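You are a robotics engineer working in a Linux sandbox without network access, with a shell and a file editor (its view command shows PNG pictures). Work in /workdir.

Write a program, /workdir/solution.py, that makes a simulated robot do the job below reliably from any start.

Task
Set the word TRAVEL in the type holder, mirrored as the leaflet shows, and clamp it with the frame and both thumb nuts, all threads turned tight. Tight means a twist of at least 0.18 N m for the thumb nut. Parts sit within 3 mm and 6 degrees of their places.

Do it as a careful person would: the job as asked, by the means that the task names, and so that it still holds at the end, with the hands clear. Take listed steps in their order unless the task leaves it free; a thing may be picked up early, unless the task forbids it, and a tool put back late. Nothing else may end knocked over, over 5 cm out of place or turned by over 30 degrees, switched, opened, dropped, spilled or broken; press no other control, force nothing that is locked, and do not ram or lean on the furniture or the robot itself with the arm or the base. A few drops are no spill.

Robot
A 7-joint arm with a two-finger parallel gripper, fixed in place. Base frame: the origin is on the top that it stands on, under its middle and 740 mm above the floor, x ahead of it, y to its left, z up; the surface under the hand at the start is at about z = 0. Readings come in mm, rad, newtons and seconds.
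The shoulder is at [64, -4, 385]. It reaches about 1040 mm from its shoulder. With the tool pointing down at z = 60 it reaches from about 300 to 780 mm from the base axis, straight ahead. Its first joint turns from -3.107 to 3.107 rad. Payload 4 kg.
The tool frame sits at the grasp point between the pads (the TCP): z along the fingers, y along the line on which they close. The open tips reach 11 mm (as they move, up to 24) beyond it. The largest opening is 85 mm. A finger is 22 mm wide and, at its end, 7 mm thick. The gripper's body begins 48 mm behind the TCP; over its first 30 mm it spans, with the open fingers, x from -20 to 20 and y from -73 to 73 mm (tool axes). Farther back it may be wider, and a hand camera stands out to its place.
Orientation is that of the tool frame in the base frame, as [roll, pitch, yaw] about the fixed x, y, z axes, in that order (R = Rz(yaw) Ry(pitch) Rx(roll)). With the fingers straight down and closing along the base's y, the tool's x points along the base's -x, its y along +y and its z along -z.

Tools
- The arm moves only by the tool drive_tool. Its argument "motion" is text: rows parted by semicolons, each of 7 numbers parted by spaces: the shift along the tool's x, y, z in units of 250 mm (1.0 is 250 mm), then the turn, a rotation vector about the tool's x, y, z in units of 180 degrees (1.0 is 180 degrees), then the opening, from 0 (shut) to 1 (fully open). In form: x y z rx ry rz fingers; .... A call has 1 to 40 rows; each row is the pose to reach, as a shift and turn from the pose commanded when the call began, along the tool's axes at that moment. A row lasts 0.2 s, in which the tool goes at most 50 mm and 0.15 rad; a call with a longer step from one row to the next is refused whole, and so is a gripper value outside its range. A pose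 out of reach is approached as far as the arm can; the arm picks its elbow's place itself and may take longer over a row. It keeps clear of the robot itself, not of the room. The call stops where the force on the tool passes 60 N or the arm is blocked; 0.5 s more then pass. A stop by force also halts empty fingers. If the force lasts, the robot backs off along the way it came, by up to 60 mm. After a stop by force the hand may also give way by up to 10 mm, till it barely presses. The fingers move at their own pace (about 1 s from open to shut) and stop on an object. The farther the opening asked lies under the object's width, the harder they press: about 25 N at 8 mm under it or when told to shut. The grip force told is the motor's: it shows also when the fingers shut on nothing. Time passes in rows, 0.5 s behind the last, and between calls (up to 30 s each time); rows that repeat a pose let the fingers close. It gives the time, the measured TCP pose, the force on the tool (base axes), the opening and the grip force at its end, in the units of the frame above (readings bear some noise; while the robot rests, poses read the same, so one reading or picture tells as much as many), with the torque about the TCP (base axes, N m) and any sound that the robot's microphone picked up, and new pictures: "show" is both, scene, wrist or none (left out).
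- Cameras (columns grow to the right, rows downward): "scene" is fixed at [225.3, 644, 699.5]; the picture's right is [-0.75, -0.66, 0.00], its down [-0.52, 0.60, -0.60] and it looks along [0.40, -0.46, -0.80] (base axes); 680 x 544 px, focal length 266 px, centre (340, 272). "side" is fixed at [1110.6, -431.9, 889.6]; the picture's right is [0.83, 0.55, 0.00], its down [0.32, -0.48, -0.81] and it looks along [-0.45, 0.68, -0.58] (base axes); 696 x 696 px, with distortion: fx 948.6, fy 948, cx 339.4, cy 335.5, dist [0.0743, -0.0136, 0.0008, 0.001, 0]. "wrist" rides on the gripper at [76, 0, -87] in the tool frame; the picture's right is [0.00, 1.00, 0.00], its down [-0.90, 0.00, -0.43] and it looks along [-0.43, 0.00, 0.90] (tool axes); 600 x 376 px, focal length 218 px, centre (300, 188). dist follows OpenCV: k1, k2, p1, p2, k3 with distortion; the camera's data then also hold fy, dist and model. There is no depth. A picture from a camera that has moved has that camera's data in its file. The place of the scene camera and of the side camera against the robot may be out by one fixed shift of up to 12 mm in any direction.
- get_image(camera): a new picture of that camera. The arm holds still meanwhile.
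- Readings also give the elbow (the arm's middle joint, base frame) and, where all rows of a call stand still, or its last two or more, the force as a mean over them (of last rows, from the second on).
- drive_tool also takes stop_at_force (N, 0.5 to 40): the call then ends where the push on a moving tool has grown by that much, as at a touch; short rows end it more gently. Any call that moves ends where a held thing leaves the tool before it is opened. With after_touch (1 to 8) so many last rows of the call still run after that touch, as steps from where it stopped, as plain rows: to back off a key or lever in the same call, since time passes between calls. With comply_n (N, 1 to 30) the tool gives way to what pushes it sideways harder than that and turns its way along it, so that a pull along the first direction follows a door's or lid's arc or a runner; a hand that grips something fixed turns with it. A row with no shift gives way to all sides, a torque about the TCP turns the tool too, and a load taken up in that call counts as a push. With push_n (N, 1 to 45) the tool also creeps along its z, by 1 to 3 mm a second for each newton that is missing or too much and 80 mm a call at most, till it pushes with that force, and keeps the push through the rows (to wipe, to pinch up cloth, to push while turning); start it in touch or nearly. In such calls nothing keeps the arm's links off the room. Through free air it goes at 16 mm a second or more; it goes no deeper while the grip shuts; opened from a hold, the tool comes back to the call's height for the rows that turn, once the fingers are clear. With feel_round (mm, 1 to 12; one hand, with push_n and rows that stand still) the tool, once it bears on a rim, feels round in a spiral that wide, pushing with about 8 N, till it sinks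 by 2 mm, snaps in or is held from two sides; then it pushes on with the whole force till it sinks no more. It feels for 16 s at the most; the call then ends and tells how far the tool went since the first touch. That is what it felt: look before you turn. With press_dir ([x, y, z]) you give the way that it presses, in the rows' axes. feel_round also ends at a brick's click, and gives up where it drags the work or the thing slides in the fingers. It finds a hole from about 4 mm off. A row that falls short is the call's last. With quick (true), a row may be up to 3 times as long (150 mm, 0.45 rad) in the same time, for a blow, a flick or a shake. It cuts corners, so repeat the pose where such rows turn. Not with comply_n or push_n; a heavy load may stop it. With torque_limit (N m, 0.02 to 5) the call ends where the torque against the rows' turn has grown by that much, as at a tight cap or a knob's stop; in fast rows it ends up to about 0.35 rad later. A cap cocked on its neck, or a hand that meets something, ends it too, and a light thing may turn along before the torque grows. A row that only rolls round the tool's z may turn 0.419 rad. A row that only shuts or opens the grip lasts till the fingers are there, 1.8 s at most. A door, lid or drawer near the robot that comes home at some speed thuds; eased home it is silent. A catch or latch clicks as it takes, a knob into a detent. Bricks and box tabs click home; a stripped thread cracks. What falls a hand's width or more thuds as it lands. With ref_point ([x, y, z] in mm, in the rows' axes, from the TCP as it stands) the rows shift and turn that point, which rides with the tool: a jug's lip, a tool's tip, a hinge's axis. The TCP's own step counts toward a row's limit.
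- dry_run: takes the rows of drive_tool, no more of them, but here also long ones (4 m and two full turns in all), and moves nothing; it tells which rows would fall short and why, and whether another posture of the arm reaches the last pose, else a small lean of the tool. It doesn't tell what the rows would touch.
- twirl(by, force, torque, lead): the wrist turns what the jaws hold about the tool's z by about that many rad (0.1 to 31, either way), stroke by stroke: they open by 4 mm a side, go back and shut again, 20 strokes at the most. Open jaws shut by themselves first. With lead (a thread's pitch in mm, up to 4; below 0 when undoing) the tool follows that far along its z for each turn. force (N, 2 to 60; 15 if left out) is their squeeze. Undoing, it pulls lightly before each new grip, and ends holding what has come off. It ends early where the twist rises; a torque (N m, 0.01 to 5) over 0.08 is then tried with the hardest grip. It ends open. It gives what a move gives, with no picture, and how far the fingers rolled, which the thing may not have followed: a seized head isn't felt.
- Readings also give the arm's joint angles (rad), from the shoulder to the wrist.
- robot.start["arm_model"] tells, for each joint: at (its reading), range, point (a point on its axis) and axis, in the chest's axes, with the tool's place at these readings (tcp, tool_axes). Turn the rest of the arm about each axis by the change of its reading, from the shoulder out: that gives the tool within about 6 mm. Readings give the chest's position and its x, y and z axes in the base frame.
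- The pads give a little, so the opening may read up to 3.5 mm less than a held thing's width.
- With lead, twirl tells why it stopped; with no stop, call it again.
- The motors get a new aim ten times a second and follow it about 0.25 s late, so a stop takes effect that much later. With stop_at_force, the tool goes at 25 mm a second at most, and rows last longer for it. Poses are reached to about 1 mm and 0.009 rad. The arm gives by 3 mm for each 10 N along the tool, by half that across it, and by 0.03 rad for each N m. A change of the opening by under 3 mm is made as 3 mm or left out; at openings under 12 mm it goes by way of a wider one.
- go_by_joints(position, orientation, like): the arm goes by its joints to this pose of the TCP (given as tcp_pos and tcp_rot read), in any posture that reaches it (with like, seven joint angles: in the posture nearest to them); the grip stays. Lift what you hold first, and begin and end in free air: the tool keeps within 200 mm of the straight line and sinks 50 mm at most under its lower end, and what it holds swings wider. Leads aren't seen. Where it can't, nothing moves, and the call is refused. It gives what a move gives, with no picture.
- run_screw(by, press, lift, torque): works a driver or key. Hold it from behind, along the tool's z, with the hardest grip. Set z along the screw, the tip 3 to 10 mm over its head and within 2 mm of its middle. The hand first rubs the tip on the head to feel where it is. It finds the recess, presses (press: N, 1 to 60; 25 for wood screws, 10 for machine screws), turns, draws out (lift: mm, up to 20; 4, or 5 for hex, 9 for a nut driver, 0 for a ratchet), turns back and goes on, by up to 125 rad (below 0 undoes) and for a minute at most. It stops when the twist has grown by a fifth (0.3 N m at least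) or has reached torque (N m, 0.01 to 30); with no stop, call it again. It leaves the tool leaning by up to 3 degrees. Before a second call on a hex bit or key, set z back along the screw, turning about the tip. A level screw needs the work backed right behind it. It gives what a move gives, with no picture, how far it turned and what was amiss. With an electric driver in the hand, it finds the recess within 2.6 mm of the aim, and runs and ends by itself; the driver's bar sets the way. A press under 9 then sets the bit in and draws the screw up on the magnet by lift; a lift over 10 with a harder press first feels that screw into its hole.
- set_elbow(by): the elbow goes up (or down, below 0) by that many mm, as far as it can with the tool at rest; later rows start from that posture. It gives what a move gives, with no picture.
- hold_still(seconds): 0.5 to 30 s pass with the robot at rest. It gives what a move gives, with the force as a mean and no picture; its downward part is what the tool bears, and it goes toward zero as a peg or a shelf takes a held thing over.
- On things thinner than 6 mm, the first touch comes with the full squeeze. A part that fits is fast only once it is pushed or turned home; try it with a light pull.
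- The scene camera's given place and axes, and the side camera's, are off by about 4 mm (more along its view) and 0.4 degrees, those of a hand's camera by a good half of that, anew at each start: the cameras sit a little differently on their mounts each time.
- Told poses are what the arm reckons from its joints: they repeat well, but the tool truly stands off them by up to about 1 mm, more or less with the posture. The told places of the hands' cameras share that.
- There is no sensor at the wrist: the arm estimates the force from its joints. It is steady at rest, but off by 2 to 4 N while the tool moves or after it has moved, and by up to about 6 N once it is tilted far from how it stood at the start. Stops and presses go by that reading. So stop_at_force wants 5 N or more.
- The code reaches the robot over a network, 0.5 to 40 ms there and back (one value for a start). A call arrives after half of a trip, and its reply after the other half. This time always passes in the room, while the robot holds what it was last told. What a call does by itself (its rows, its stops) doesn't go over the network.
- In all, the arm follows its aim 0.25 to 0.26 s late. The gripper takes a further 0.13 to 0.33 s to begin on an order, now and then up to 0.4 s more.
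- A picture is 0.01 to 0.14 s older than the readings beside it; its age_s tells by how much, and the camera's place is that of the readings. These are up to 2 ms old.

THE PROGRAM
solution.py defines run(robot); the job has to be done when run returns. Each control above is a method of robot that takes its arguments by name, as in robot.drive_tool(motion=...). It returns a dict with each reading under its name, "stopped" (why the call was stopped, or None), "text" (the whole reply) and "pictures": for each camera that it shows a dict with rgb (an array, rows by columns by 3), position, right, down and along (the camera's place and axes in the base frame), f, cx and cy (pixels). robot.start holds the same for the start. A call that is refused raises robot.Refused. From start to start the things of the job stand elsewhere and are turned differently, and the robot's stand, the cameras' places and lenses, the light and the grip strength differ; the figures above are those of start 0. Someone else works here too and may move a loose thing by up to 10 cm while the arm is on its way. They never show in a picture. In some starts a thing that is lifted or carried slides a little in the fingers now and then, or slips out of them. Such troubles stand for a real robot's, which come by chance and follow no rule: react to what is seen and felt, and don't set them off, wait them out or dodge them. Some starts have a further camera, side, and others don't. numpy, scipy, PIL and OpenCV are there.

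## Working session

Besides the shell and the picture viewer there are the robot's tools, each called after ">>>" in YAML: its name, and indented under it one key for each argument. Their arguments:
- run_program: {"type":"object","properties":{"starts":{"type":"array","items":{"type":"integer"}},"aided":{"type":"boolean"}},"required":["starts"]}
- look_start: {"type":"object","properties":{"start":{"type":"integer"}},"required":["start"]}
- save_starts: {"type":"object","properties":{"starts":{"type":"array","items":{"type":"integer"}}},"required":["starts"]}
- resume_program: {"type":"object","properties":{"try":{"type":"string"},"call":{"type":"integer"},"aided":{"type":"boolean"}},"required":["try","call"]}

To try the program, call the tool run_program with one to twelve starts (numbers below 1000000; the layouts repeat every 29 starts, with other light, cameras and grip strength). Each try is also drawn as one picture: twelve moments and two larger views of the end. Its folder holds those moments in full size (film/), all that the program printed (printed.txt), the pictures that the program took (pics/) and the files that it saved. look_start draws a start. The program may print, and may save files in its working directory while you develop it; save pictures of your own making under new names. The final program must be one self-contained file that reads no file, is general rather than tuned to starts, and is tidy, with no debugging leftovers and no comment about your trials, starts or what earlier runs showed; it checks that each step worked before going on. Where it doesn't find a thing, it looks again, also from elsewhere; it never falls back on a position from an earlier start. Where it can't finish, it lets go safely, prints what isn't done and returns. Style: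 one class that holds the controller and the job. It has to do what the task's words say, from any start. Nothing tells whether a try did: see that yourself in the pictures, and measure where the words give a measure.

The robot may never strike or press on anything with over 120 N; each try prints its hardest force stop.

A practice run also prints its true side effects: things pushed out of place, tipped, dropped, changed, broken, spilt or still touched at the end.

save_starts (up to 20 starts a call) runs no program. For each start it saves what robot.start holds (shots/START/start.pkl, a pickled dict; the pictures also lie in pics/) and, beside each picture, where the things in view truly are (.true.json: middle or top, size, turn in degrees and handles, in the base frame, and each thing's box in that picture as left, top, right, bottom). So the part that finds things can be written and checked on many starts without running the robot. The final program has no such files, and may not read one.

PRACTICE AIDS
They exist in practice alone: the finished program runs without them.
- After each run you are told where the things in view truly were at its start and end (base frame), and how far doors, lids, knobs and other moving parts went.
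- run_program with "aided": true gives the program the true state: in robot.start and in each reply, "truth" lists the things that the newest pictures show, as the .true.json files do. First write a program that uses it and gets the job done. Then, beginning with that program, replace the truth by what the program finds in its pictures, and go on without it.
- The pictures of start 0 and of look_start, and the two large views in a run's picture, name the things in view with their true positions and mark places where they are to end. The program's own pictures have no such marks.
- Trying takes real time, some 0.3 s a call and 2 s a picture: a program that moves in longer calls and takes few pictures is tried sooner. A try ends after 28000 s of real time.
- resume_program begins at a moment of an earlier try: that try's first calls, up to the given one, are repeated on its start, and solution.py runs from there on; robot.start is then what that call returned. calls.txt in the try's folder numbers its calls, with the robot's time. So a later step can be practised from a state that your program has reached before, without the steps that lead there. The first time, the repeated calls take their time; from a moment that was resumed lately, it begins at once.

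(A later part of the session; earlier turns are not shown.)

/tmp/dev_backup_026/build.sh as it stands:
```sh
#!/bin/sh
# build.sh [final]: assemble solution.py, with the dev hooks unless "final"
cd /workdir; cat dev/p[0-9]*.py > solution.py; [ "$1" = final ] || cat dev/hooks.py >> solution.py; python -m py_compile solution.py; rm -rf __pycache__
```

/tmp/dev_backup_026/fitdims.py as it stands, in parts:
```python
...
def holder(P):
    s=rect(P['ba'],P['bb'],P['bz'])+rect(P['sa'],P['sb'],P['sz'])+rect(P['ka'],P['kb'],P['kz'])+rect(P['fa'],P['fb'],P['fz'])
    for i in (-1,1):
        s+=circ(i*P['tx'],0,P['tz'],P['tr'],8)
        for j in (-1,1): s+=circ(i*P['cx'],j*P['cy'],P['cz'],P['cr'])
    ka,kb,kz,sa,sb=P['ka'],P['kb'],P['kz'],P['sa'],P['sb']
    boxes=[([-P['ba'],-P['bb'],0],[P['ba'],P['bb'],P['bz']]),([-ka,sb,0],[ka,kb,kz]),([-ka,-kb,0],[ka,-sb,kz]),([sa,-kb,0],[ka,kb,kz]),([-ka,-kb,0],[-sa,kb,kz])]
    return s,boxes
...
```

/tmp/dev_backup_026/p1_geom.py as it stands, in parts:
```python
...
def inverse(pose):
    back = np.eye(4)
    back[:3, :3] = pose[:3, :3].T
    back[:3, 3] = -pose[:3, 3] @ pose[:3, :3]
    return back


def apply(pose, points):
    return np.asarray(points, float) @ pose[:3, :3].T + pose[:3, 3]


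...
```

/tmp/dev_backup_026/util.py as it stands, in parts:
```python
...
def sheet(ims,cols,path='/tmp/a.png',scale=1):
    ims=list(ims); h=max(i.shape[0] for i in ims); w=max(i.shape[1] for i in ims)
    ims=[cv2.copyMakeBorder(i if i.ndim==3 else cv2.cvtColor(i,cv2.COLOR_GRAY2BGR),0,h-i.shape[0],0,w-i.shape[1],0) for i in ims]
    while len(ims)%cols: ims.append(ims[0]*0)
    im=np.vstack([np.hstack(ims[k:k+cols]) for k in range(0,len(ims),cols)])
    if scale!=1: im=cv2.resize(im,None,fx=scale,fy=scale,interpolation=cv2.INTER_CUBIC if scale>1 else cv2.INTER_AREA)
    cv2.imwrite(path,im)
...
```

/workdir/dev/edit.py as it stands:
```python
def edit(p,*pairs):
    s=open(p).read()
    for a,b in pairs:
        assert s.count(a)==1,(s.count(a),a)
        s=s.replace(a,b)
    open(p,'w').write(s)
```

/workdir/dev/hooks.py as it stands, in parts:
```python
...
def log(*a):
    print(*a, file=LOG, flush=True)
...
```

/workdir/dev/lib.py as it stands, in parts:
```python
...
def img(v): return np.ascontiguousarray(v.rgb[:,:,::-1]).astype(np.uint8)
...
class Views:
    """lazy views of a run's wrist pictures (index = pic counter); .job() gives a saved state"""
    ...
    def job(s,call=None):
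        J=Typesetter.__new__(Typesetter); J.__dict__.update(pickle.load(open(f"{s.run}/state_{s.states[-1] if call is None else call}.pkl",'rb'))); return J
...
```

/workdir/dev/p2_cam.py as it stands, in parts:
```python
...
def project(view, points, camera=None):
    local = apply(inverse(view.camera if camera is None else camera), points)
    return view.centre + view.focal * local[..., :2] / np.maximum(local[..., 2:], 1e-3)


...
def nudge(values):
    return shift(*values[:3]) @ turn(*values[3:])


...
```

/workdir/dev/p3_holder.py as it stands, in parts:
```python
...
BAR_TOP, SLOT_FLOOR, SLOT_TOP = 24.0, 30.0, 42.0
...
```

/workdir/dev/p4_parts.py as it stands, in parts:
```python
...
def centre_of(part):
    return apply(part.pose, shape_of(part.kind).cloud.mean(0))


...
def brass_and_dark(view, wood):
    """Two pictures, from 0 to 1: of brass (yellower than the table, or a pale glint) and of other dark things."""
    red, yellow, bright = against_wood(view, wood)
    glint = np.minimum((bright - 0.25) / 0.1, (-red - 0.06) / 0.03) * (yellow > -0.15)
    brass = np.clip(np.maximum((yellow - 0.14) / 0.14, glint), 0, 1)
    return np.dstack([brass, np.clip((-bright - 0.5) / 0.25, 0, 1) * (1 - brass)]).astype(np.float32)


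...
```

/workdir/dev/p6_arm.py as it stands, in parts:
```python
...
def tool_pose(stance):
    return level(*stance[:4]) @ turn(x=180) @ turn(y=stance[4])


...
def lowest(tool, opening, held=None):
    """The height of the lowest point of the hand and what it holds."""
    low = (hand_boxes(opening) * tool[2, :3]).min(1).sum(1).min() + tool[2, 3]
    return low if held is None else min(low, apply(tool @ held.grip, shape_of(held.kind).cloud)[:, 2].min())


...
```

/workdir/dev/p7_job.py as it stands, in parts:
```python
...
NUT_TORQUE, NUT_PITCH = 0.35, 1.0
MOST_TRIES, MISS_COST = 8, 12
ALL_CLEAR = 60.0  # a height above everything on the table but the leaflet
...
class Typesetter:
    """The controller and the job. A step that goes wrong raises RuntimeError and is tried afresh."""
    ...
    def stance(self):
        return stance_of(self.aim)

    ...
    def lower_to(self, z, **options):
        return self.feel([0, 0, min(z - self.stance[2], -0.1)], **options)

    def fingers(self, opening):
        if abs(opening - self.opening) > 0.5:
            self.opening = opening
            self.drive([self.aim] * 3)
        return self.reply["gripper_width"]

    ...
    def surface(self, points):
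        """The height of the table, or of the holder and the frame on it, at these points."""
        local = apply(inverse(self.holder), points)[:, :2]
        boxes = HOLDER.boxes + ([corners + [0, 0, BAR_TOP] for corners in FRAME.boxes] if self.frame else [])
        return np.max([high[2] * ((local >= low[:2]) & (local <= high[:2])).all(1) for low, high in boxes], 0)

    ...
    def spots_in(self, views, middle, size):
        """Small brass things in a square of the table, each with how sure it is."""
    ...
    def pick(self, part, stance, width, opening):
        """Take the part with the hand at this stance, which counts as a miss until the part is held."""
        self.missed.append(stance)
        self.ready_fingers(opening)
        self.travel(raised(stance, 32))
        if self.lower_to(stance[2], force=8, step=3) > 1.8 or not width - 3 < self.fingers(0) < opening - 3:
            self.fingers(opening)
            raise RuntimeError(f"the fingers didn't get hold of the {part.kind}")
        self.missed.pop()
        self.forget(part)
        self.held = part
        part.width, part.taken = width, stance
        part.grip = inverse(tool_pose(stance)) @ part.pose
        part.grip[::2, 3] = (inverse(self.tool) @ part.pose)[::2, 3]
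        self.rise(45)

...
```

```bash
cd /workdir && cat > /tmp/t.py <<'E'
exec(open('/workdir/dev/lib.py').read())
V=Views('036_start220'); J=V.job(318)
H=J.holder
def crop(v,c,r=45,k=4):
    p=project(v,np.array([c]))[0]; x,y=int(p[0]),int(p[1]); im=cv2.copyMakeBorder(img(v),r,r,r,r,cv2.BORDER_CONSTANT)[y:y+2*r,x:x+2*r]
    return cv2.resize(im,None,fx=k,fy=k,interpolation=cv2.INTER_CUBIC)
c=apply(H,[-30,0,45])
sheet([crop(V[k],c,37) for k in (96,98,99,100,106,108,109,110,187,189,190,191)],4)
E
python /tmp/t.py; grep -n "^SORT\b\|^SORT =" -A8 dev/p4_parts.py | cut -c1-140; grep -n "^def grip_faces" -A26 dev/p6_arm.py | cut -d- -f2-; grep -n "^HOLDER\b\|^HOLDER =" -B8 -A14 dev/p3_holder.py | cut -d- -f2-
```

```text
34:SORT = SimpleNamespace(edges=box_edges(*SORT_BOXES[:2], step=2), boxes=SORT_BOXES, dark=[False, False, True])
35-
36-# A nut is a knurled disc with a collar on its underside.
37-NUT_BOXES = ([box(x, y, (COLLAR_HEIGHT, NUT_HEIGHT)) for x, y in ((12.7, 4), (10.8, 8), (8, 10.8), (4, 12.7))]
38-             + [box(x, y, (0, COLLAR_HEIGHT)) for x, y in ((7.4, 4), (4, 7.4))])
39-NUT_TOP = [circle(12.95, NUT_HEIGHT, 32), circle(3.0, NUT_HEIGHT, 20)]
40-NUT_BOTTOM = [circle(12.95, COLLAR_HEIGHT, 32), circle(8.0, 0, 16), circle(3.2, 0, 20)]
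41-NUT, NUT_UPSIDE_DOWN, NUT_ON_RIM = (SimpleNamespace(edges=outline(*circles), boxes=NUT_BOXES, dark=[False] * 6)
42-                                    for circles in (NUT_TOP, NUT_BOTTOM, NUT_TOP + NUT_BOTTOM))
--
54:SORT.cloud, NUT.cloud, FRAME.cloud, LUMP.cloud = (skin(shape.boxes, 4) for shape in (SORT, NUT, FRAME, LUMP))
55-
56-
57-def shape_of(kind):
58-    """Kinds are a letter, "sort" (letter unread), "nut", "frame", "spot" (not looked at yet) and "other"."""
59-    return {"nut": NUT, "frame": FRAME, "spot": LUMP, "other": LUMP}.get(kind, SORT)
60-
61-
62-def centre_of(part):
166:def grip_faces(part):
    """For each way to take the part: the line to close on, the width, and points of the side that the pads meet."""
    if part.kind == "frame":
        return [((0, 1, 0), 36, grid(x + spread(-9, 9, 2), [0], [22.5, 24, 25.5])) for x in (0, -25, 25, -45, 45)]
    if part.kind == "nut":
        return [(axis, 26, grid([0], [0], spread(4.5, 13.5, 0.5))) for axis in ring(1, 0, 24)[:12]]
    return [((0, 1, 0), 20, grid(spread(-7.5, 7.5, 1), [0], spread(0.5, 15.5, 1))),
            ((1, 0, 0), 16, grid([0], spread(-9.5, 9.5, 1), spread(0.5, 15.5, 1))),
            ((0, 0, 1), 23, grid(spread(-6.5, 6.5, 1), spread(-7, 7, 1), [SORT_HEIGHT / 2]))]


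def quarter_turns(part, closing):
    """No turn, and the quarter turns about the closing line that bring a fallen part nearest to standing upright."""
    ups = {angle: (turn(*(closing * angle)) @ part.pose)[2, 2] for angle in (-90, 90)}
    return [0] + [angle for angle, up in ups.items() if up > max(*ups.values(), part.pose[2, 2] + 1) - 0.5]


def carrying_grips(part, floor):
    """Ways to pick the part up in order to set it down elsewhere, a fallen part with a quarter turn.

    Each is a cost, the stance, the part's width and the turn about the closing line; the cheapest come first.
    Among them are grips that stay above the floor height around the part. In a tight corner a sort may be taken askew.
    """
    grips = []
    body = apply(part.pose, shape_of(part.kind).cloud)
    skews = [0, -15, 15, -30, 30] if shape_of(part.kind) is SORT else [0]
    for (axis, width, side), flip, skew in product(grip_faces(part), (-90, 90), skews):


# ---------------------------------------------------------------- the holder

BAR_TOP, SLOT_FLOOR, SLOT_TOP = 24.0, 30.0, 42.0
STUD_X, STUD_TOP, NUT_SEAT = 95.0, 35.7, 29.0
BOARD_TOP = 6.0
8:HOLDER = SimpleNamespace(
    edges=outline(rectangle(109.5, 18.5, 24), rectangle(53.5, 17.6, 42), rectangle(49.2, 10.65, 42),
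                  *[circle(1.9, 35.8, 8, x) for x in (-STUD_X, STUD_X)],
                  *[circle(3.3, 14.4, 12, x, y) for x in (-116, 116) for y in (-28, 28)]),
    boxes=[box(125, 37, (0, 12)), box(109.5, 18.5, (12, 24)), box(53.5, 17.6, (24, 42)),
           box(11, (43, 121), (9, 31)), box(5, (18, 43), (14, 24))]
    + [box((x - 3, x + 3), 3, (24, STUD_TOP)) for x in (-STUD_X, STUD_X)])
15:HOLDER.cloud = skin([np.array([[*low[:2], high[2]], high]) for low, high in HOLDER.boxes], 5)


def holder_scores(view, poses):
    """How much each pose looks like the holder: a red handle square to a grey bar, with wood around both."""
    handle = [probe(view, poses, grid([-4, 4], ys, [28])) for ys in ([54, 66], [84, 100])]
    beside = [probe(view, poses, grid([x], [60, 80, 100], [10])) for x in (-30, 30)]
    bar = [probe(view, poses, grid(xs, [-9, 9], [z]))
           for xs, z in (([-102, -85], BAR_TOP), ([-40, 0, 40], SLOT_TOP), ([85, 102], BAR_TOP))]
    around = [probe(view, poses, points) for points in (
        grid([-100, -70], [-32, 32], [12]), grid([70, 100], [-32, 32], [12]), grid([-121, 121], [-9, 9], [12]))]
    redness = np.min(handle, 0)[:, 0] - np.max(beside, 0)[:, 0]
    greyness = np.min(around, 0)[:, 1] - np.max(bar, 0)[:, 1]
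    return np.nan_to_num(np.sqrt(np.maximum(redness / 0.3, 0) * np.maximum(greyness / 0.3, 0)))
```

View /tmp/a.png

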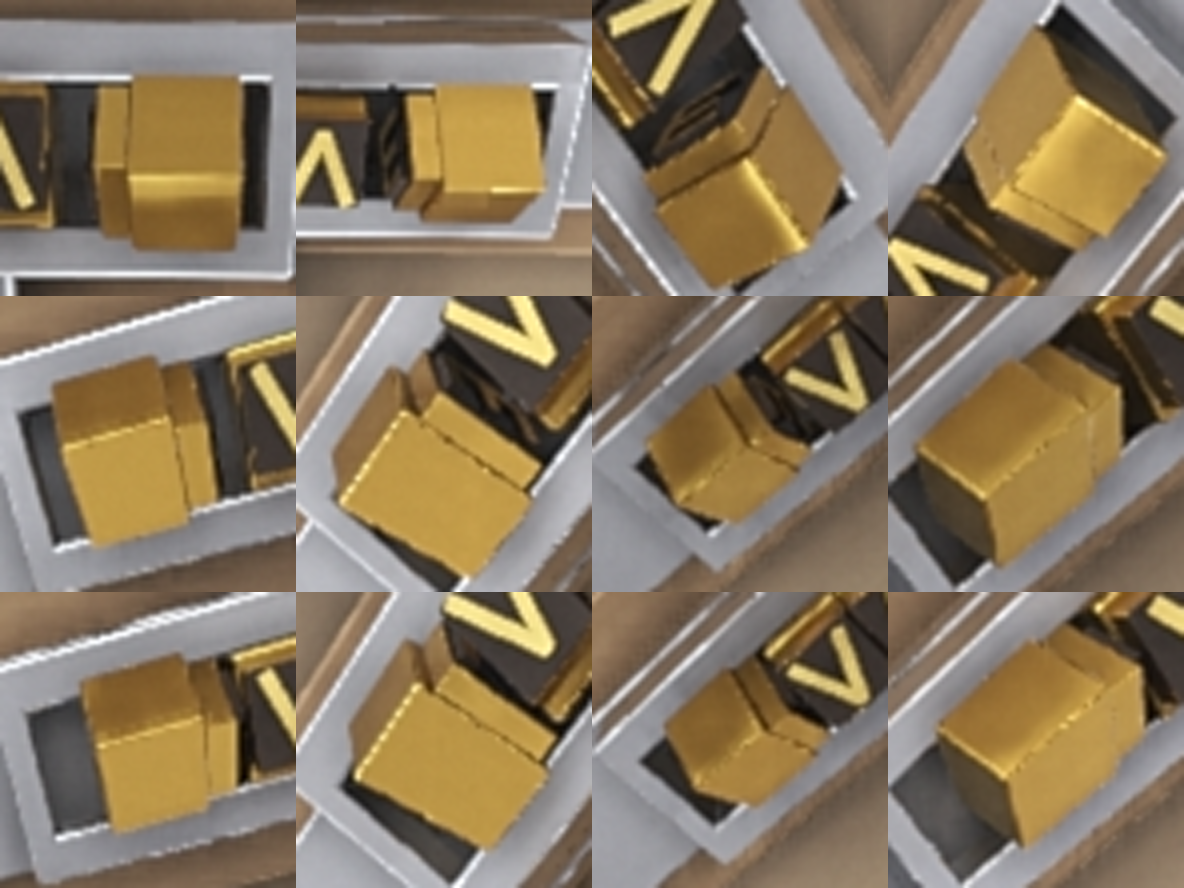

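```bash
cd /workdir && f(){ awk -v a="call=$2 " -v b="call=$3 " '/^[a-z]/&&index($0,a){f=1} /^[a-z]/&&index($0,b){f=0} f' runs/036_start$1/log.txt | grep "pick \[\|set_down \[\|STOP\|!! pick\|      -> \[<\|measure_held\|!! m" | cut -c1-150; }; echo 216; f 216 160 435 | head -44; echo 213; f 213 168 376 | head -24; echo 224; awk '/call=2[0-9][0-9] /&&/^start_nut \[-1/{f=1} /^tighten_nut \[-1/{f=0} f' runs/036_start224/log.txt | grep -v "fetch\|find" | cut -c1-150 | head -24; cat dev/drop_inject.py
```

```text
216
      -> [<E [-112.5, 79.3, 0.0] -137.2>] 
    pick [<E [-112.5, 79.3, 0.0] -137.2>, [372.1, 391.0, 33.8, -47.2, 0.0], 20, 32] t=287 call=164 pic=55
      STOP stopped in row 4: the held thing left the tool; the commanded pose is now the measured one 0.0
    !! pick: the E has left the fingers
      -> [<E [-111.9, 79.7, 0.0] -137.5>] 
    pick [<E [-111.9, 79.7, 0.0] -137.5>, [371.6, 391.7, 33.8, -47.5, 0.0], 20, 32] t=319 call=181 pic=59
      STOP stopped in row 4: the held thing left the tool; the commanded pose is now the measured one 0.0
    !! pick: the E has left the fingers
      -> [<spot [-120.3, 103.8, 0.0] -90.0>] 
      -> [<sort [-118.8, 93.8, 10.1] -160.9 fallen>] 
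      pick [<sort [-118.8, 93.8, 10.1] -160.9 fallen>, [350.4, 377.0, 30.2, -250.9, 0.0], 23, 35] t=373 call=215 pic=71
      STOP stopped in row 4: the held thing left the tool; the commanded pose is now the measured one 0.0
      !! pick: the sort has left the fingers
      -> [<spot [-143.9, 80.3, 0.0] -90.0>] 
      -> [<sort [-135.9, 74.4, 8.0] 150.0 fallen>] 
      pick [<sort [-135.9, 74.4, 8.0] 150.0 fallen>, [367.8, 340.3, 26.6, 61.0, 45.0], 20, 32] t=429 call=250 pic=83
      !! pick: the fingers didn't get hold of the sort
      -> [<sort [-135.6, 74.5, 7.9] 150.0 fallen>] 
      pick [<sort [-135.6, 74.5, 7.9] 150.0 fallen>, [367.6, 340.7, 26.5, 60.7, 45.0], 20, 32.00] t=497 call=284 pic=93
      !! pick: the fingers didn't get hold of the sort
      -> [<sort [-135.6, 74.5, 7.8] 150.0 fallen>] 
      pick [<sort [-135.6, 74.5, 7.8] 150.0 fallen>, [374.9, 353.9, 29.9, -29.5, 0.0], 23, 35] t=558 call=317 pic=103
      set_down [[500.1, 285.4, 30.1, -29.5, 0.0]] t=569 call=323 pic=103
      -> [<sort [-204.0, -49.8, 14.2] 150.0 fallen>] 
      pick [<sort [-204.0, -49.8, 14.2] 150.0 fallen>, [491.6, 272.5, 32.8, 60.1, 45.0], 20, 32.00] t=612 call=346 pic=111
      set_down [[505.1, 206.1, 26.6, 90.1, -45.0]] t=627 call=353 pic=111
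      -> [<E [-313.1, -49.9, 0.0] -180.0>] 
    pick [<E [-313.1, -49.9, 0.0] -180.0>, [505.0, 191.9, 33.8, -90.0, 0.0], 20, 32] t=657 call=370 pic=113
  measure_held [] t=684 call=378 pic=113
      -> [<L [-246.6, 54.9, 6.0] 151.9>] 
    pick [<L [-246.6, 54.9, 6.0] 151.9>, [402.8, 257.7, 39.8, 61.9, 0.0], 20, 32] t=709 call=394 pic=118
  measure_held [] t=733 call=401 pic=118
      -> [<frame [-25.2, -80.0, 0.0] -3.2>] 
    pick [<frame [-25.2, -80.0, 0.0] -3.2>, [535.1, 474.3, 42.1, 86.8, 0.0], 36, 48] t=759 call=418 pic=123
  measure_held [] t=776 call=425 pic=123
213
      -> [<V [-130.5, -115.3, 0.0] -50.7>] 
    pick [<V [-130.5, -115.3, 0.0] -50.7>, [566.1, 265.7, 33.8, 39.3, 0.0], 20, 32] t=292 call=172 pic=52
      STOP the held thing left the tool; the commanded pose is now the measured one 0.0
      -> [<V [-78.0, -73.7, 0.0] -31.0>] 
    pick [<V [-78.0, -73.7, 0.0] -31.0>, [525.9, 316.9, 33.8, 59.0, 0.0], 20, 32] t=320 call=191 pic=56
      STOP stopped in row 4: the held thing left the tool; the commanded pose is now the measured one 0.0
    !! pick: the V has left the fingers
      -> [<spot [-95.8, -61.9, 0.0] -90.0>] 
      -> [<sort [-87.4, -66.7, 8.0] 150.0 fallen>] 
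      -> [<K [-215.0, -102.2, 6.0] -4.1>] 
      -> [<F [-207.9, 9.8, 6.0] -3.8>] 
      -> [<L [-371.5, -20.2, 0.0] -149.3>] 
      -> [<spot [-415.3, 120.9, 0.0] -90.0>] 
      -> [<sort [-87.6, -67.4, 7.2] 150.0 fallen>] 
      pick [<sort [-87.6, -67.4, 7.2] 150.0 fallen>, [516.6, 302.1, 29.3, -30.3, 0.0], 23, 29] t=412 call=253 pic=82
      set_down [[590.1, 302.5, 30.1, -30.3, 0.0]] t=433 call=259 pic=82
      -> [<sort [-86.5, -140.1, 7.5] 150.0 fallen>] 
      pick [<sort [-86.5, -140.1, 7.5] 150.0 fallen>, [583.0, 291.6, 27.9, -119.3, -35.0], 20, 32.00] t=476 call=283 pic=90
      set_down [[609.5, 344.0, 24.7, -254.3, 55.0]] t=496 call=290 pic=90
      -> [<V [-36.2, -150.2, 0.0] -164.5>] 
    pick [<V [-36.2, -150.2, 0.0] -164.5>, [603.8, 368.8, 33.8, -74.5, 0.0], 20, 32] t=535 call=308 pic=92
  measure_held [] t=566 call=316 pic=92
      -> [<E [-137.2, -19.8, 0.0] 9.4>] 
    pick [<E [-137.2, -19.8, 0.0] 9.4>, [475.7, 257.0, 33.8, 99.4, 0.0], 20, 32] t=591 call=331 pic=97
224
start_nut [-1] t=780 call=275 pic=70
      examine [[657.2, 175.0, 8.1]] t=780 call=275 pic=70
      -> [<nut [238.1, 113.7, 0.0] -45.1>] 
    -> <nut [238.1, 113.7, 0.0] -45.1> 
    pick [<nut [238.1, 113.7, 0.0] -45.1>, [656.8, 175.1, 27.4, 15.0, 0.0], 26, 38] t=786 call=280 pic=72
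      feel [[0, 0, -32.13]] t=796 call=284 pic=72
      -> -0.25 tcp(H) [238.4, 113.6, 27.1] F(H) [-0.0, -1.6, 3.5] w 37.7 
  measure_held [] t=810 call=289 pic=72
  -> None grip [1.26, -0.0, 28.1] pitch -0.0
  feel [[0, 0, -15]] t=812 call=291 pic=73
  -> 10.44 tcp(H) [-95.1, -2.1, 66.3] F(H) [0.1, -0.6, 3.7] w 25.2 stopped in row 8: the force on the tool 
  measure_held [] t=814 call=292 pic=73
  !! measure_held: the nut sits badly in the fingers
!! start_nut: the nut sits badly in the fingers
recover [] t=814 call=293 pic=74
  set_down [[656.8, 175.1, 27.4, 15.0, 0.0]] t=815 call=294 pic=74
    feel [[0, 0, -38.02]] t=824 call=296 pic=74
    -> 7.75 tcp(H) [238.0, 113.4, 31.1] F(H) [-1.1, -0.6, 3.1] w 25.2 stopped in row 24: the force on the tool
    release [] t=830 call=297 pic=74
    -> <nut [239.1, 112.7, 3.0] -44.8> tcp(H) [238.0, 113.4, 61.3] F(H) [1.1, -0.8, 1.5] w 34.5 
check_holder [] t=834 call=300 pic=74
-> None row [<T [40.6, -0.4, 30.0] -0.1>, <R [24.5, 0.0, 30.0] 0.0>, <A [8.5, -0.3, 30.0] 0.0>, <V [-7.5, -0.0, 30.0] -0.3>, <E [-23.5, -0.4, 30.0] 0.
start_nut [-1] t=840 call=305 pic=76
      examine [[658.2, 175.1, 11.1]] t=840 call=305 pic=76
RNG = np.random.default_rng(int(time.time() * 1000) % 2**31)
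PLAN = [str(RNG.choice(list("TRAVEL"))), str(RNG.choice(["frame", "nut"]))]
_travel0 = Typesetter.travel
def _travel(self, goal, route=None):
    if self.held and self.held.kind in PLAN and box_distance(apply(inverse(self.holder), [goal[:3]]), [box(110, 12, (50, 200))])[0] < 0:
        PLAN.remove(self.held.kind)
        off = np.array([RNG.uniform(-25, 25), RNG.choice([0, 0, -1, -1, 1]) * RNG.uniform(0, 40), RNG.uniform(0, 12)])
        g = goal + [*(self.holder[:3, :3] @ off), RNG.choice([0, 1]) * RNG.uniform(-25, 25), 0]
        _travel0(self, g)
        log('      INJECT drop', self.held.kind, self.held_in_holder().round(1))
        w = (self.held.width + 10) / 85
        self.robot.drive_tool(motion=f"0 0 0 0 0 0 {w}; 0 0 0 0 0 0 {w}; 0 0 0 0 0 0 {w}")
        self.robot.drive_tool(motion=f"0 0 -0.05 0 0 0 {w}; 0 0 -0.1 0 0 0 {w}")
        self.reply = self.robot.drive_tool(motion="0 0 0 0 0 0 0; 0 0 0 0 0 0 0")
        self.aim = self.tool
        self.held.grip = shift(z=25) @ self.held.grip
        raise RuntimeError("injected drop")
    return _travel0(self, goal, route)
Typesetter.travel = _travel
```

```bash
cd /workdir && python - <<'E'
exec(open('dev/edit.py').read())
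edit('dev/p7_job.py',('''        if self.lower_to(stance[2], force=8, step=3) > 1.8 or not width - 3 < self.fingers(0) < opening - 3:
            self.fingers(opening)
''','''        down = self.lower_to(stance[2], force=8, step=3) < 1.8
        spare = lowest(tool_pose(stance), width) - SLOT_TOP
        if down and 0 < spare < 3 and self.surface([centre_of(part)])[0] == SLOT_TOP:
            # A part in the slot may be widest right at the rim, so the finger tips go down onto it.
            self.lower_to(stance[2] - spare - 1.5, step=1)
        if not (down and (13 if part.kind == "sort" else width - 3) < self.fingers(0) < opening - 3):
            self.fingers(opening)
'''),
('''        part.width, part.taken = width, stance
''','''        part.width, part.taken = min(width, self.reply["gripper_width"] + 3), stance
'''),
('MOST_TRIES, MISS_COST = 8, 12','MOST_TRIES, MISS_COST = 14, 12'))
E
sh dev/build.sh; echo /workdir/runs/036_start220/state_318.pkl > dev/resume.txt
cat > dev/inject.py <<'E'
_undone0 = Typesetter.undone
Typesetter.undone = lambda self: [s for s in _undone0(self) if s[0].startswith(("set the", "find"))]
E
grep -n "^def lowest" -A8 dev/p6_arm.py
```

```text
78:def lowest(tool, opening, held=None):
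79-    """The height of the lowest point of the hand and what it holds."""
80-    low = (hand_boxes(opening) * tool[2, :3]).min(1).sum(1).min() + tool[2, 3]
81-    return low if held is None else min(low, apply(tool @ held.grip, shape_of(held.kind).cloud)[:, 2].min())
82-
83-
84-def clearance(tool, opening, cloud, held=None):
85-    """How far the hand and what it holds keep from the cloud of obstacles, counted up to 20 mm."""
86-    gap = 20.0
```

>>> resume_program:
  try: "036_start220"
  call: 318

```text
start 220: the program ran to its end; ended at 2443 s after 1149 calls; force stops 0; side effects: none; picture: runs/037_start220/film.png
truly, at the start (base frame, mm): letter t sort middle [664.0, -237.0, 12.0], turned 7.0 degrees; letter r sort middle [368.0, -177.0, 8.0], turned -163.0 degrees; letter a sort middle [503.0, 39.0, 12.0], turned -19.0 degrees; letter v sort middle [592.0, -162.0, 12.0], turned -129.0 degrees; letter e sort middle [501.0, -52.0, 12.0], turned -112.0 degrees; letter l sort middle [543.0, -337.0, 8.0], turned 125.0 degrees; clamp frame middle [751.0, -78.0, 13.0], turned 44.0 degrees; thumb nut middle [854.0, 169.0, 7.0], turned -25.0 degrees; thumb nut middle [850.0, 67.0, 7.0], turned 159.0 degrees; letter k sort middle [554.0, -237.0, 18.0], turned 40.0 degrees; letter f sort middle [482.0, -151.0, 18.0], turned 40.0 degrees; type board middle [482.0, -187.0, 5.0], turned 40.0 degrees; knobbed cover middle [262.0, -212.0, 9.0], turned -135.0 degrees; leaflet middle [394.0, 128.0, 133.0], turned 49.0 degrees; stud box middle [205.0, -156.0, 10.0], turned -135.0 degrees
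truly, at the end (base frame, mm): letter t sort middle [669.0, 25.0, 42.0], turned 44.0 degrees; letter r sort middle [616.0, -178.0, 12.0], turned 47.0 degrees; letter a sort middle [652.0, 8.0, 42.0], turned 45.0 degrees; letter v sort middle [638.0, -6.0, 42.0], turned 45.0 degrees; letter e sort middle [615.0, -30.0, 46.0], turned 45.0 degrees; letter l sort middle [461.0, -394.0, 12.0], turned -68.0 degrees; clamp frame middle [751.0, -78.0, 13.0], turned 44.0 degrees; thumb nut middle [854.0, 169.0, 7.0], turned -25.0 degrees; thumb nut middle [850.0, 67.0, 7.0], turned 159.0 degrees; leaflet middle [394.0, 128.0, 133.0], turned 49.0 degrees; letter f sort middle [482.0, -151.0, 18.0], turned 40.0 degrees; type board middle [482.0, -188.0, 5.0], turned 40.0 degrees; letter k sort middle [554.0, -237.0, 18.0], turned 40.0 degrees; knobbed cover middle [262.0, -212.0, 9.0], turned -135.0 degrees; stud box middle [205.0, -156.0, 10.0], turned -135.0 degrees
Trouble with the step 'set the E': no E is to be found.
Trouble with the step 'set the R': the R doesn't go into the slot.
Trouble with the step 'set the R': the R doesn't go into the slot.
Trouble with the step 'set the R': the R has left the fingers.
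Trouble with the step 'set the R': the R doesn't go into the slot.
Trouble with the step 'set the R': the R doesn't go into the slot.
Trouble with the step 'set the R': the R doesn't go into the slot.
Trouble with the step 'set the R': the R doesn't go into the slot.
Trouble with the step 'set the R': the R doesn't go into the slot.
Trouble with the step 'set the R': the R doesn't go into the slot.
Trouble with the step 'set the R': the R doesn't go into the slot.
Trouble with the step 'set the R': the R doesn't go into the slot.
Trouble with the step 'set the R': the R doesn't go into the slot.
Trouble with the step 'set the R': the R doesn't go into the slot.
Trouble with the step 'set the R': the R doesn't go into the slot.
Not done: set the R, set the A, set the V, set the E, set the L.
cpu 178 t 2443 calls 1467 pics 308 arm 97
```

```bash
cd /workdir && grep -v "^ *fetch\|!! fetch\|^ *find\|^    -> <\|recognise_fallen" runs/037_start220/log.txt | cut -c1-170 | grep -n "" | sed -n '1,8p' ; echo ...; grep -n "pick \[\|^!!\|^-> None row\|survey" runs/037_start220/log.txt | cut -c1-230 | head -24
```

```text
1:set_sort [] t=636 call=318 pic=0
2:      examine [[610.8, -27.3, 56.5]] t=636 call=318 pic=0
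3:      -> [<spot [-36.6, 4.2, 42.0] -45.0>] 
4:      examine [[543.5, -340.9, 7.0]] t=652 call=330 pic=6
5:        -> [sort, <(4, 4)>] 
6:      -> [<sort [-302.3, -156.8, 7.3] -105.0 fallen>] 
7:    shift_part [<sort [-302.3, -156.8, 7.3] -105.0 fallen>, <(4, 4)>] t=676 call=342 pic=12
8:      pick [<sort [-302.3, -156.8, 7.3] -105.0 fallen>, [541.5, -335.4, 29.6, -53.5, 0.0], 20, 32.00] t=691 call=347 pic=14
...
13:      pick [<sort [-302.3, -156.8, 7.3] -105.0 fallen>, [541.5, -335.4, 29.6, -53.5, 0.0], 20, 32.00] t=691 call=347 pic=14
28:      pick [<sort [-351.0, -112.2, 7.4] -105.0 fallen>, [480.0, -354.9, 27.8, -68.2, -35.0], 20, 32] t=747 call=377 pic=22
39:      survey [] t=804 call=404 pic=24
58:      pick [<sort [-203.8, 77.2, 13.8] -65.0 fallen>, [465.1, -99.2, 34.2, -12.3, -35.0], 20, 32.00] t=912 call=464 pic=51
69:      survey [] t=961 call=489 pic=53
86:      survey [] t=1064 call=545 pic=76
103:      survey [] t=1145 call=591 pic=97
149:!! set_sort: no E is to be found
152:-> None row [<T [40.6, -0.5, 30.0] -0.7>] frame None nuts [] tight set()
161:    pick [<R [-252.2, 50.5, 6.0] 2.7>, [421.9, -151.1, 39.8, 47.7, 0.0], 20, 32] t=1316 call=721 pic=152
184:!! set_sort: the R doesn't go into the slot
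192:-> None row [<T [40.5, -0.9, 30.0] -0.5>] frame None nuts [] tight set()
199:    pick [<R [-252.6, 49.1, 6.0] 2.7>, [422.6, -152.4, 39.8, 47.7, 0.0], 20, 32] t=1384 call=767 pic=161
222:!! set_sort: the R doesn't go into the slot
230:-> None row [<T [40.2, -0.9, 30.0] -0.4>] frame None nuts [] tight set()
237:    pick [<R [-252.5, 47.7, 6.0] 2.7>, [423.7, -153.3, 39.8, 47.7, 0.0], 20, 32] t=1452 call=814 pic=170
241:!! set_sort: the R has left the fingers
244:-> None row [<T [40.4, -1.1, 30.0] -0.4>] frame None nuts [] tight set()
253:      survey [] t=1497 call=842 pic=180
274:      pick [<sort [-160.4, -62.1, 7.1] 95.0 fallen>, [547.1, -148.6, 25.7, -29.8, 45.0], 20, 32.00] t=1615 call=907 pic=209
286:    pick [<R [-142.0, -107.8, 0.0] 0.7>, [611.6, -185.0, 33.8, 45.7, 0.0], 20, 32] t=1665 call=930 pic=211
309:!! set_sort: the R doesn't go into the slot
317:-> None row [<T [41.0, 1.0, 30.0] -0.5>] frame None nuts [] tight set()
324:    pick [<R [-141.0, -107.6, 0.0] 0.7>, [612.2, -184.2, 33.8, 45.7, 0.0], 20, 32] t=1734 call=980 pic=220
```

```bash
cd /workdir && sed -n '38,68p;160,176p' runs/037_start220/log.txt | grep -v "recognise_fallen" | cut -c1-150; cat > /tmp/t.py <<'E'
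exec(open('/workdir/dev/lib.py').read())
import re
ps=sorted(glob.glob('/workdir/runs/037_start220/pics/*wrist.png'),key=lambda p:int(os.path.basename(p).split('_')[0]))
print(len(ps),[os.path.basename(p) for p in ps[:4]])
ims=[cv2.imread(ps[k]) for k in (2,47,150,153)]
sheet(ims,2)
E
python /tmp/t.py
```

```text
      -> [<L [-401.8, -148.6, 0.0] -112.8>] 
      survey [] t=804 call=404 pic=24
      -> None <spot [-522.2, 275.1, 0.0] -45.0>0.17 <spot [-520.1, 167.1, 0.0] -45.0>0.07 <spot [-386.7, 186.2, 0.0] -45.0>0.22 <spot [-418.4, 116.3, 
      examine [[450.2, -95.3, 14.5]] t=826 call=421 pic=31
        -> [sort, <(4, 4)>] 
      -> [<sort [-203.3, 78.0, 12.6] -45.0 fallen>] 
      examine [[261.5, -218.1, 14.5]] t=858 call=435 pic=37
      -> [<spot [-416.3, 118.4, 0.0] -45.0>] 
      examine [[234.6, -146.2, 14.5]] t=872 call=439 pic=39
      -> [] 
      examine [[75.9, -179.2, 14.5]] t=878 call=443 pic=41
      -> [<spot [-515.8, 234.8, 0.0] -45.0>] 
      examine [[454.2, -95.3, 12.6]] t=882 call=447 pic=43
        -> [sort, <(4, 4)>] 
      -> [<sort [-203.8, 77.2, 13.8] -65.0 fallen>] 
    -> <sort [-203.8, 77.2, 13.8] -65.0 fallen> 
    shift_part [<sort [-203.8, 77.2, 13.8] -65.0 fallen>, <(4, 4)>] t=900 call=460 pic=49
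      pick [<sort [-203.8, 77.2, 13.8] -65.0 fallen>, [465.1, -99.2, 34.2, -12.3, -35.0], 20, 32.00] t=912 call=464 pic=51
        feel [[0, 0, -31.95]] t=918 call=467 pic=51
        -> 0.33 tcp(H) [-190.3, 56.4, 34.5] F(H) [-0.2, -1.3, 1.8] w 32.4 
      set_down [[410.9, -160.9, 24.7, 47.7, 55.0]] t=924 call=470 pic=51
        feel [[0, 0, -38.05]] t=939 call=476 pic=51
        -> 11.08 tcp(H) [-272.7, 50.8, 31.8] F(H) [0.9, 1.2, -1.5] w 20.0 stopped in row 22: the force on the tool
        release [] t=944 call=477 pic=51
        -> <sort [-251.3, 51.8, 6.8] 2.5> tcp(H) [-273.8, 50.5, 62.3] F(H) [1.3, 1.8, -0.5] w 28.1 
    find [E] t=947 call=480 pic=51
      examine [[425.3, -145.5, 14.5]] t=947 call=480 pic=51
      -> [<R [-250.8, 51.5, 6.0] 2.9>] 
    -> <R [-252.2, 50.5, 6.0] 2.7> 
    pick [<R [-252.2, 50.5, 6.0] 2.7>, [421.9, -151.1, 39.8, 47.7, 0.0], 20, 32] t=1316 call=721 pic=152
      feel [[0, 0, -32.00]] t=1324 call=724 pic=152
      -> 0.10 tcp(H) [-257.9, 50.1, 39.9] F(H) [-0.5, 1.3, 2.7] w 32.0 
  measure_held [] t=1334 call=729 pic=152
  -> None grip [8.05, 0.0, 35.24] pitch 0.0
  feel [[0, 0, -27.49]] t=1335 call=731 pic=153
  -> 22.10 tcp(H) [11.6, 0.6, 89.9] F(H) [0.9, 0.5, 1.9] w 20.0 stopped in row 8: the force on the tool 
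  measure_held [] t=1338 call=733 pic=153
  -> None grip [7.64, 0.0, 35.01] pitch 0.0
  feel [[0, 0, -27.15]] t=1340 call=735 pic=154
  -> 22.10 tcp(H) [11.6, 0.9, 89.9] F(H) [0.4, -0.6, 1.0] w 20.0 stopped in row 9: the force on the tool 
  measure_held [] t=1343 call=737 pic=154
  -> None grip [7.56, 0.0, 34.97] pitch 0.0
  feel [[0, 0, -27.24]] t=1344 call=739 pic=155
  -> 22.10 tcp(H) [11.6, -1.1, 89.9] F(H) [2.0, 0.3, 2.5] w 20.0 stopped in row 8: the force on the tool 
  measure_held [] t=1347 call=741 pic=155
309 ['362_wrist.png', '364_wrist.png', '366_wrist.png', '368_wrist.png']
```

View /tmp/a.png

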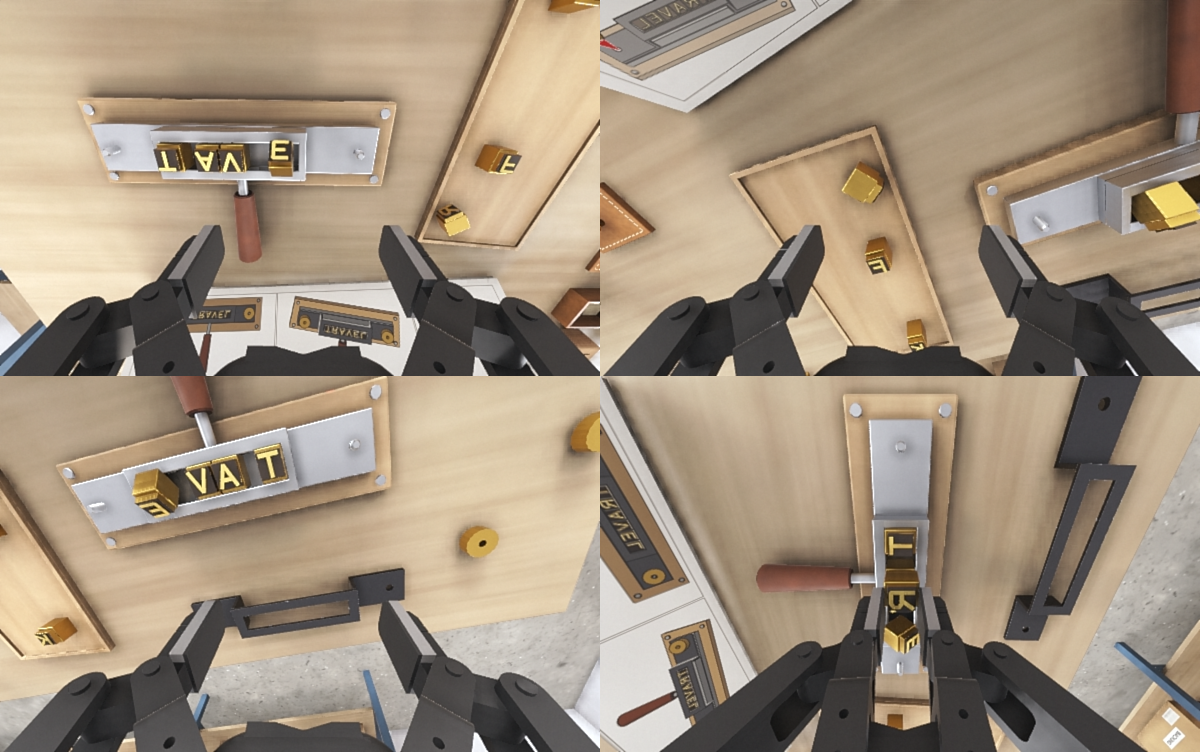

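```bash
cd /workdir && sed -n 40,80p dev/lib.py | grep -n "class Views" -A24 | cut -c1-200; grep -n "^def gap_to" -A4 dev/p*.py | cut -d- -f3-; cat > dev/straytest.py <<'E'
exec(open('/workdir/dev/lib.py').read())
import re,gc
n=0
for d in sorted(glob.glob('/workdir/runs/03[0256]_start*')):
    run=os.path.basename(d); V=Views(run); L=open(d+'/log.txt').read().split('\n')
    heads=[(l.split()[0],int(re.search(r'call=(\d+)',l)[1]),int(re.search(r'pic=(\d+)',l)[1])) for l in L if re.match(r'^[a-z_]+ \[',l)]
    for a,b in zip(heads,heads[1:]):
        if a[0]=='check_holder' and b[0] in('set_sort','lay_frame') and b[2]-a[2]>=2 and os.path.exists(f'{d}/state_{b[1]}.pkl'):
            J=V.job(b[1]); views=[V[b[2]-1],V[b[2]]]
            for v in views: v.camera=v.told@nudge(J.mount); v.stuff=brass_and_dark(v,J.wood)
            sp=[s for s in J.spots_in(views,J.holder[:3,3],75) if s.pose[2,3]==SLOT_TOP]; n+=1
            if sp: print(run,b[1],len(J.row),[(apply(inverse(J.holder),s.pose[:3,3]).round().tolist()[:2],round(float(s.sure),2)) for s in sp])
    del V; gc.collect()
print(n)
E
timeout 570 python dev/straytest.py
```

```text
13:class Views:
14-    """lazy views of a run's wrist pictures (index = pic counter); .job() gives a saved state"""
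15-    def __init__(s,run):
16-        s.run='/workdir/runs/'+run; s.files=sorted(glob.glob(s.run+'/pics/*wrist.png'),key=lambda f:int(os.path.basename(f).split('_')[0]))
17-        s.states=sorted(int(f.split('_')[-1][:-4]) for f in glob.glob(s.run+'/state_*.pkl'))
18-        s.st=s.job(); p=_AM['pictures']['wrist']; t0=shift(*p['position']); t0[:3,:3]=np.stack([p[n] for n in ('right','down','along')],1)
19-        s.seat=inverse(toolpose(_AM['tcp_pos'],_AM['tcp_rot']))@t0
20-    def job(s,call=None):
21-        J=Typesetter.__new__(Typesetter); J.__dict__.update(pickle.load(open(f"{s.run}/state_{s.states[-1] if call is None else call}.pkl",'rb'))); return J
22-    def __getitem__(s,i):
23-        f=s.files[i]; j=json.load(open(f[:-3]+'json')); j['rgb']=cv2.imread(f)[:,:,::-1]
24-        told=shift(*j['position']); told[:3,:3]=np.stack([j[n] for n in ('right','down','along')],1)
25-        v=make_view(j,told@inverse(s.seat),85); v.camera=v.told@nudge(s.st.mount); v.stuff=brass_and_dark(v,s.st.wood); return v
dev/p4_parts.py:66:def gap_to(part, place):
    """Level distance from the part's middle to the place."""
    return np.linalg.norm(centre_of(part)[:2] - place[:2])


032_start132 136 2 [([-8.0, 0.0], 0.22)]
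032_start132 190 2 [([-6.0, 2.0], 0.2)]
032_start132 217 2 [([-8.0, 0.0], 0.21)]
032_start132 245 2 [([-4.0, 0.0], 0.2)]
032_start132 273 2 [([-6.0, -2.0], 0.21)]
032_start132 300 2 [([-4.0, 0.0], 0.2)]
032_start132 327 2 [([-4.0, 0.0], 0.2)]
032_start133 178 1 [([-11.0, -2.0], 0.22)]
032_start133 302 1 [([-8.0, 0.0], 0.21)]
032_start133 329 1 [([-8.0, 0.0], 0.21)]
032_start133 355 1 [([-8.0, 0.0], 0.22)]
032_start133 382 1 [([-8.0, 0.0], 0.22)]
032_start133 408 1 [([-6.0, -2.0], 0.21)]
032_start133 434 1 [([-4.0, 0.0], 0.21)]
032_start136 66 0 [([33.0, -9.0], 0.11)]
032_start136 488 4 [([-21.0, 3.0], 0.09)]
032_start136 646 0 [([24.0, -3.0], 0.06), ([-24.0, -6.0], 0.07)]
032_start136 785 0 [([9.0, -3.0], 0.08), ([-21.0, -6.0], 0.09)]
032_start136 925 0 [([12.0, -3.0], 0.07), ([-33.0, -6.0], 0.07)]
032_start136 1057 0 [([-24.0, -6.0], 0.08), ([12.0, -6.0], 0.09)]
032_start136 1195 0 [([9.0, -3.0], 0.08), ([-24.0, -6.0], 0.08)]
032_start136 1331 0 [([12.0, -3.0], 0.07), ([-24.0, -6.0], 0.07)]
032_start137 633 0 [([25.0, -0.0], 0.07)]
036_start220 318 4 [([-34.0, 0.0], 0.21)]
036_start220 346 4 [([-30.0, 0.0], 0.19)]
036_start220 374 4 [([-30.0, 0.0], 0.2)]
036_start220 419 4 [([-30.0, 0.0], 0.2)]
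036_start220 451 4 [([-30.0, 0.0], 0.19)]
036_start220 593 4 [([-30.0, 0.0], 0.19)]
036_start220 620 4 [([-25.0, 0.0], 0.2)]
301
```

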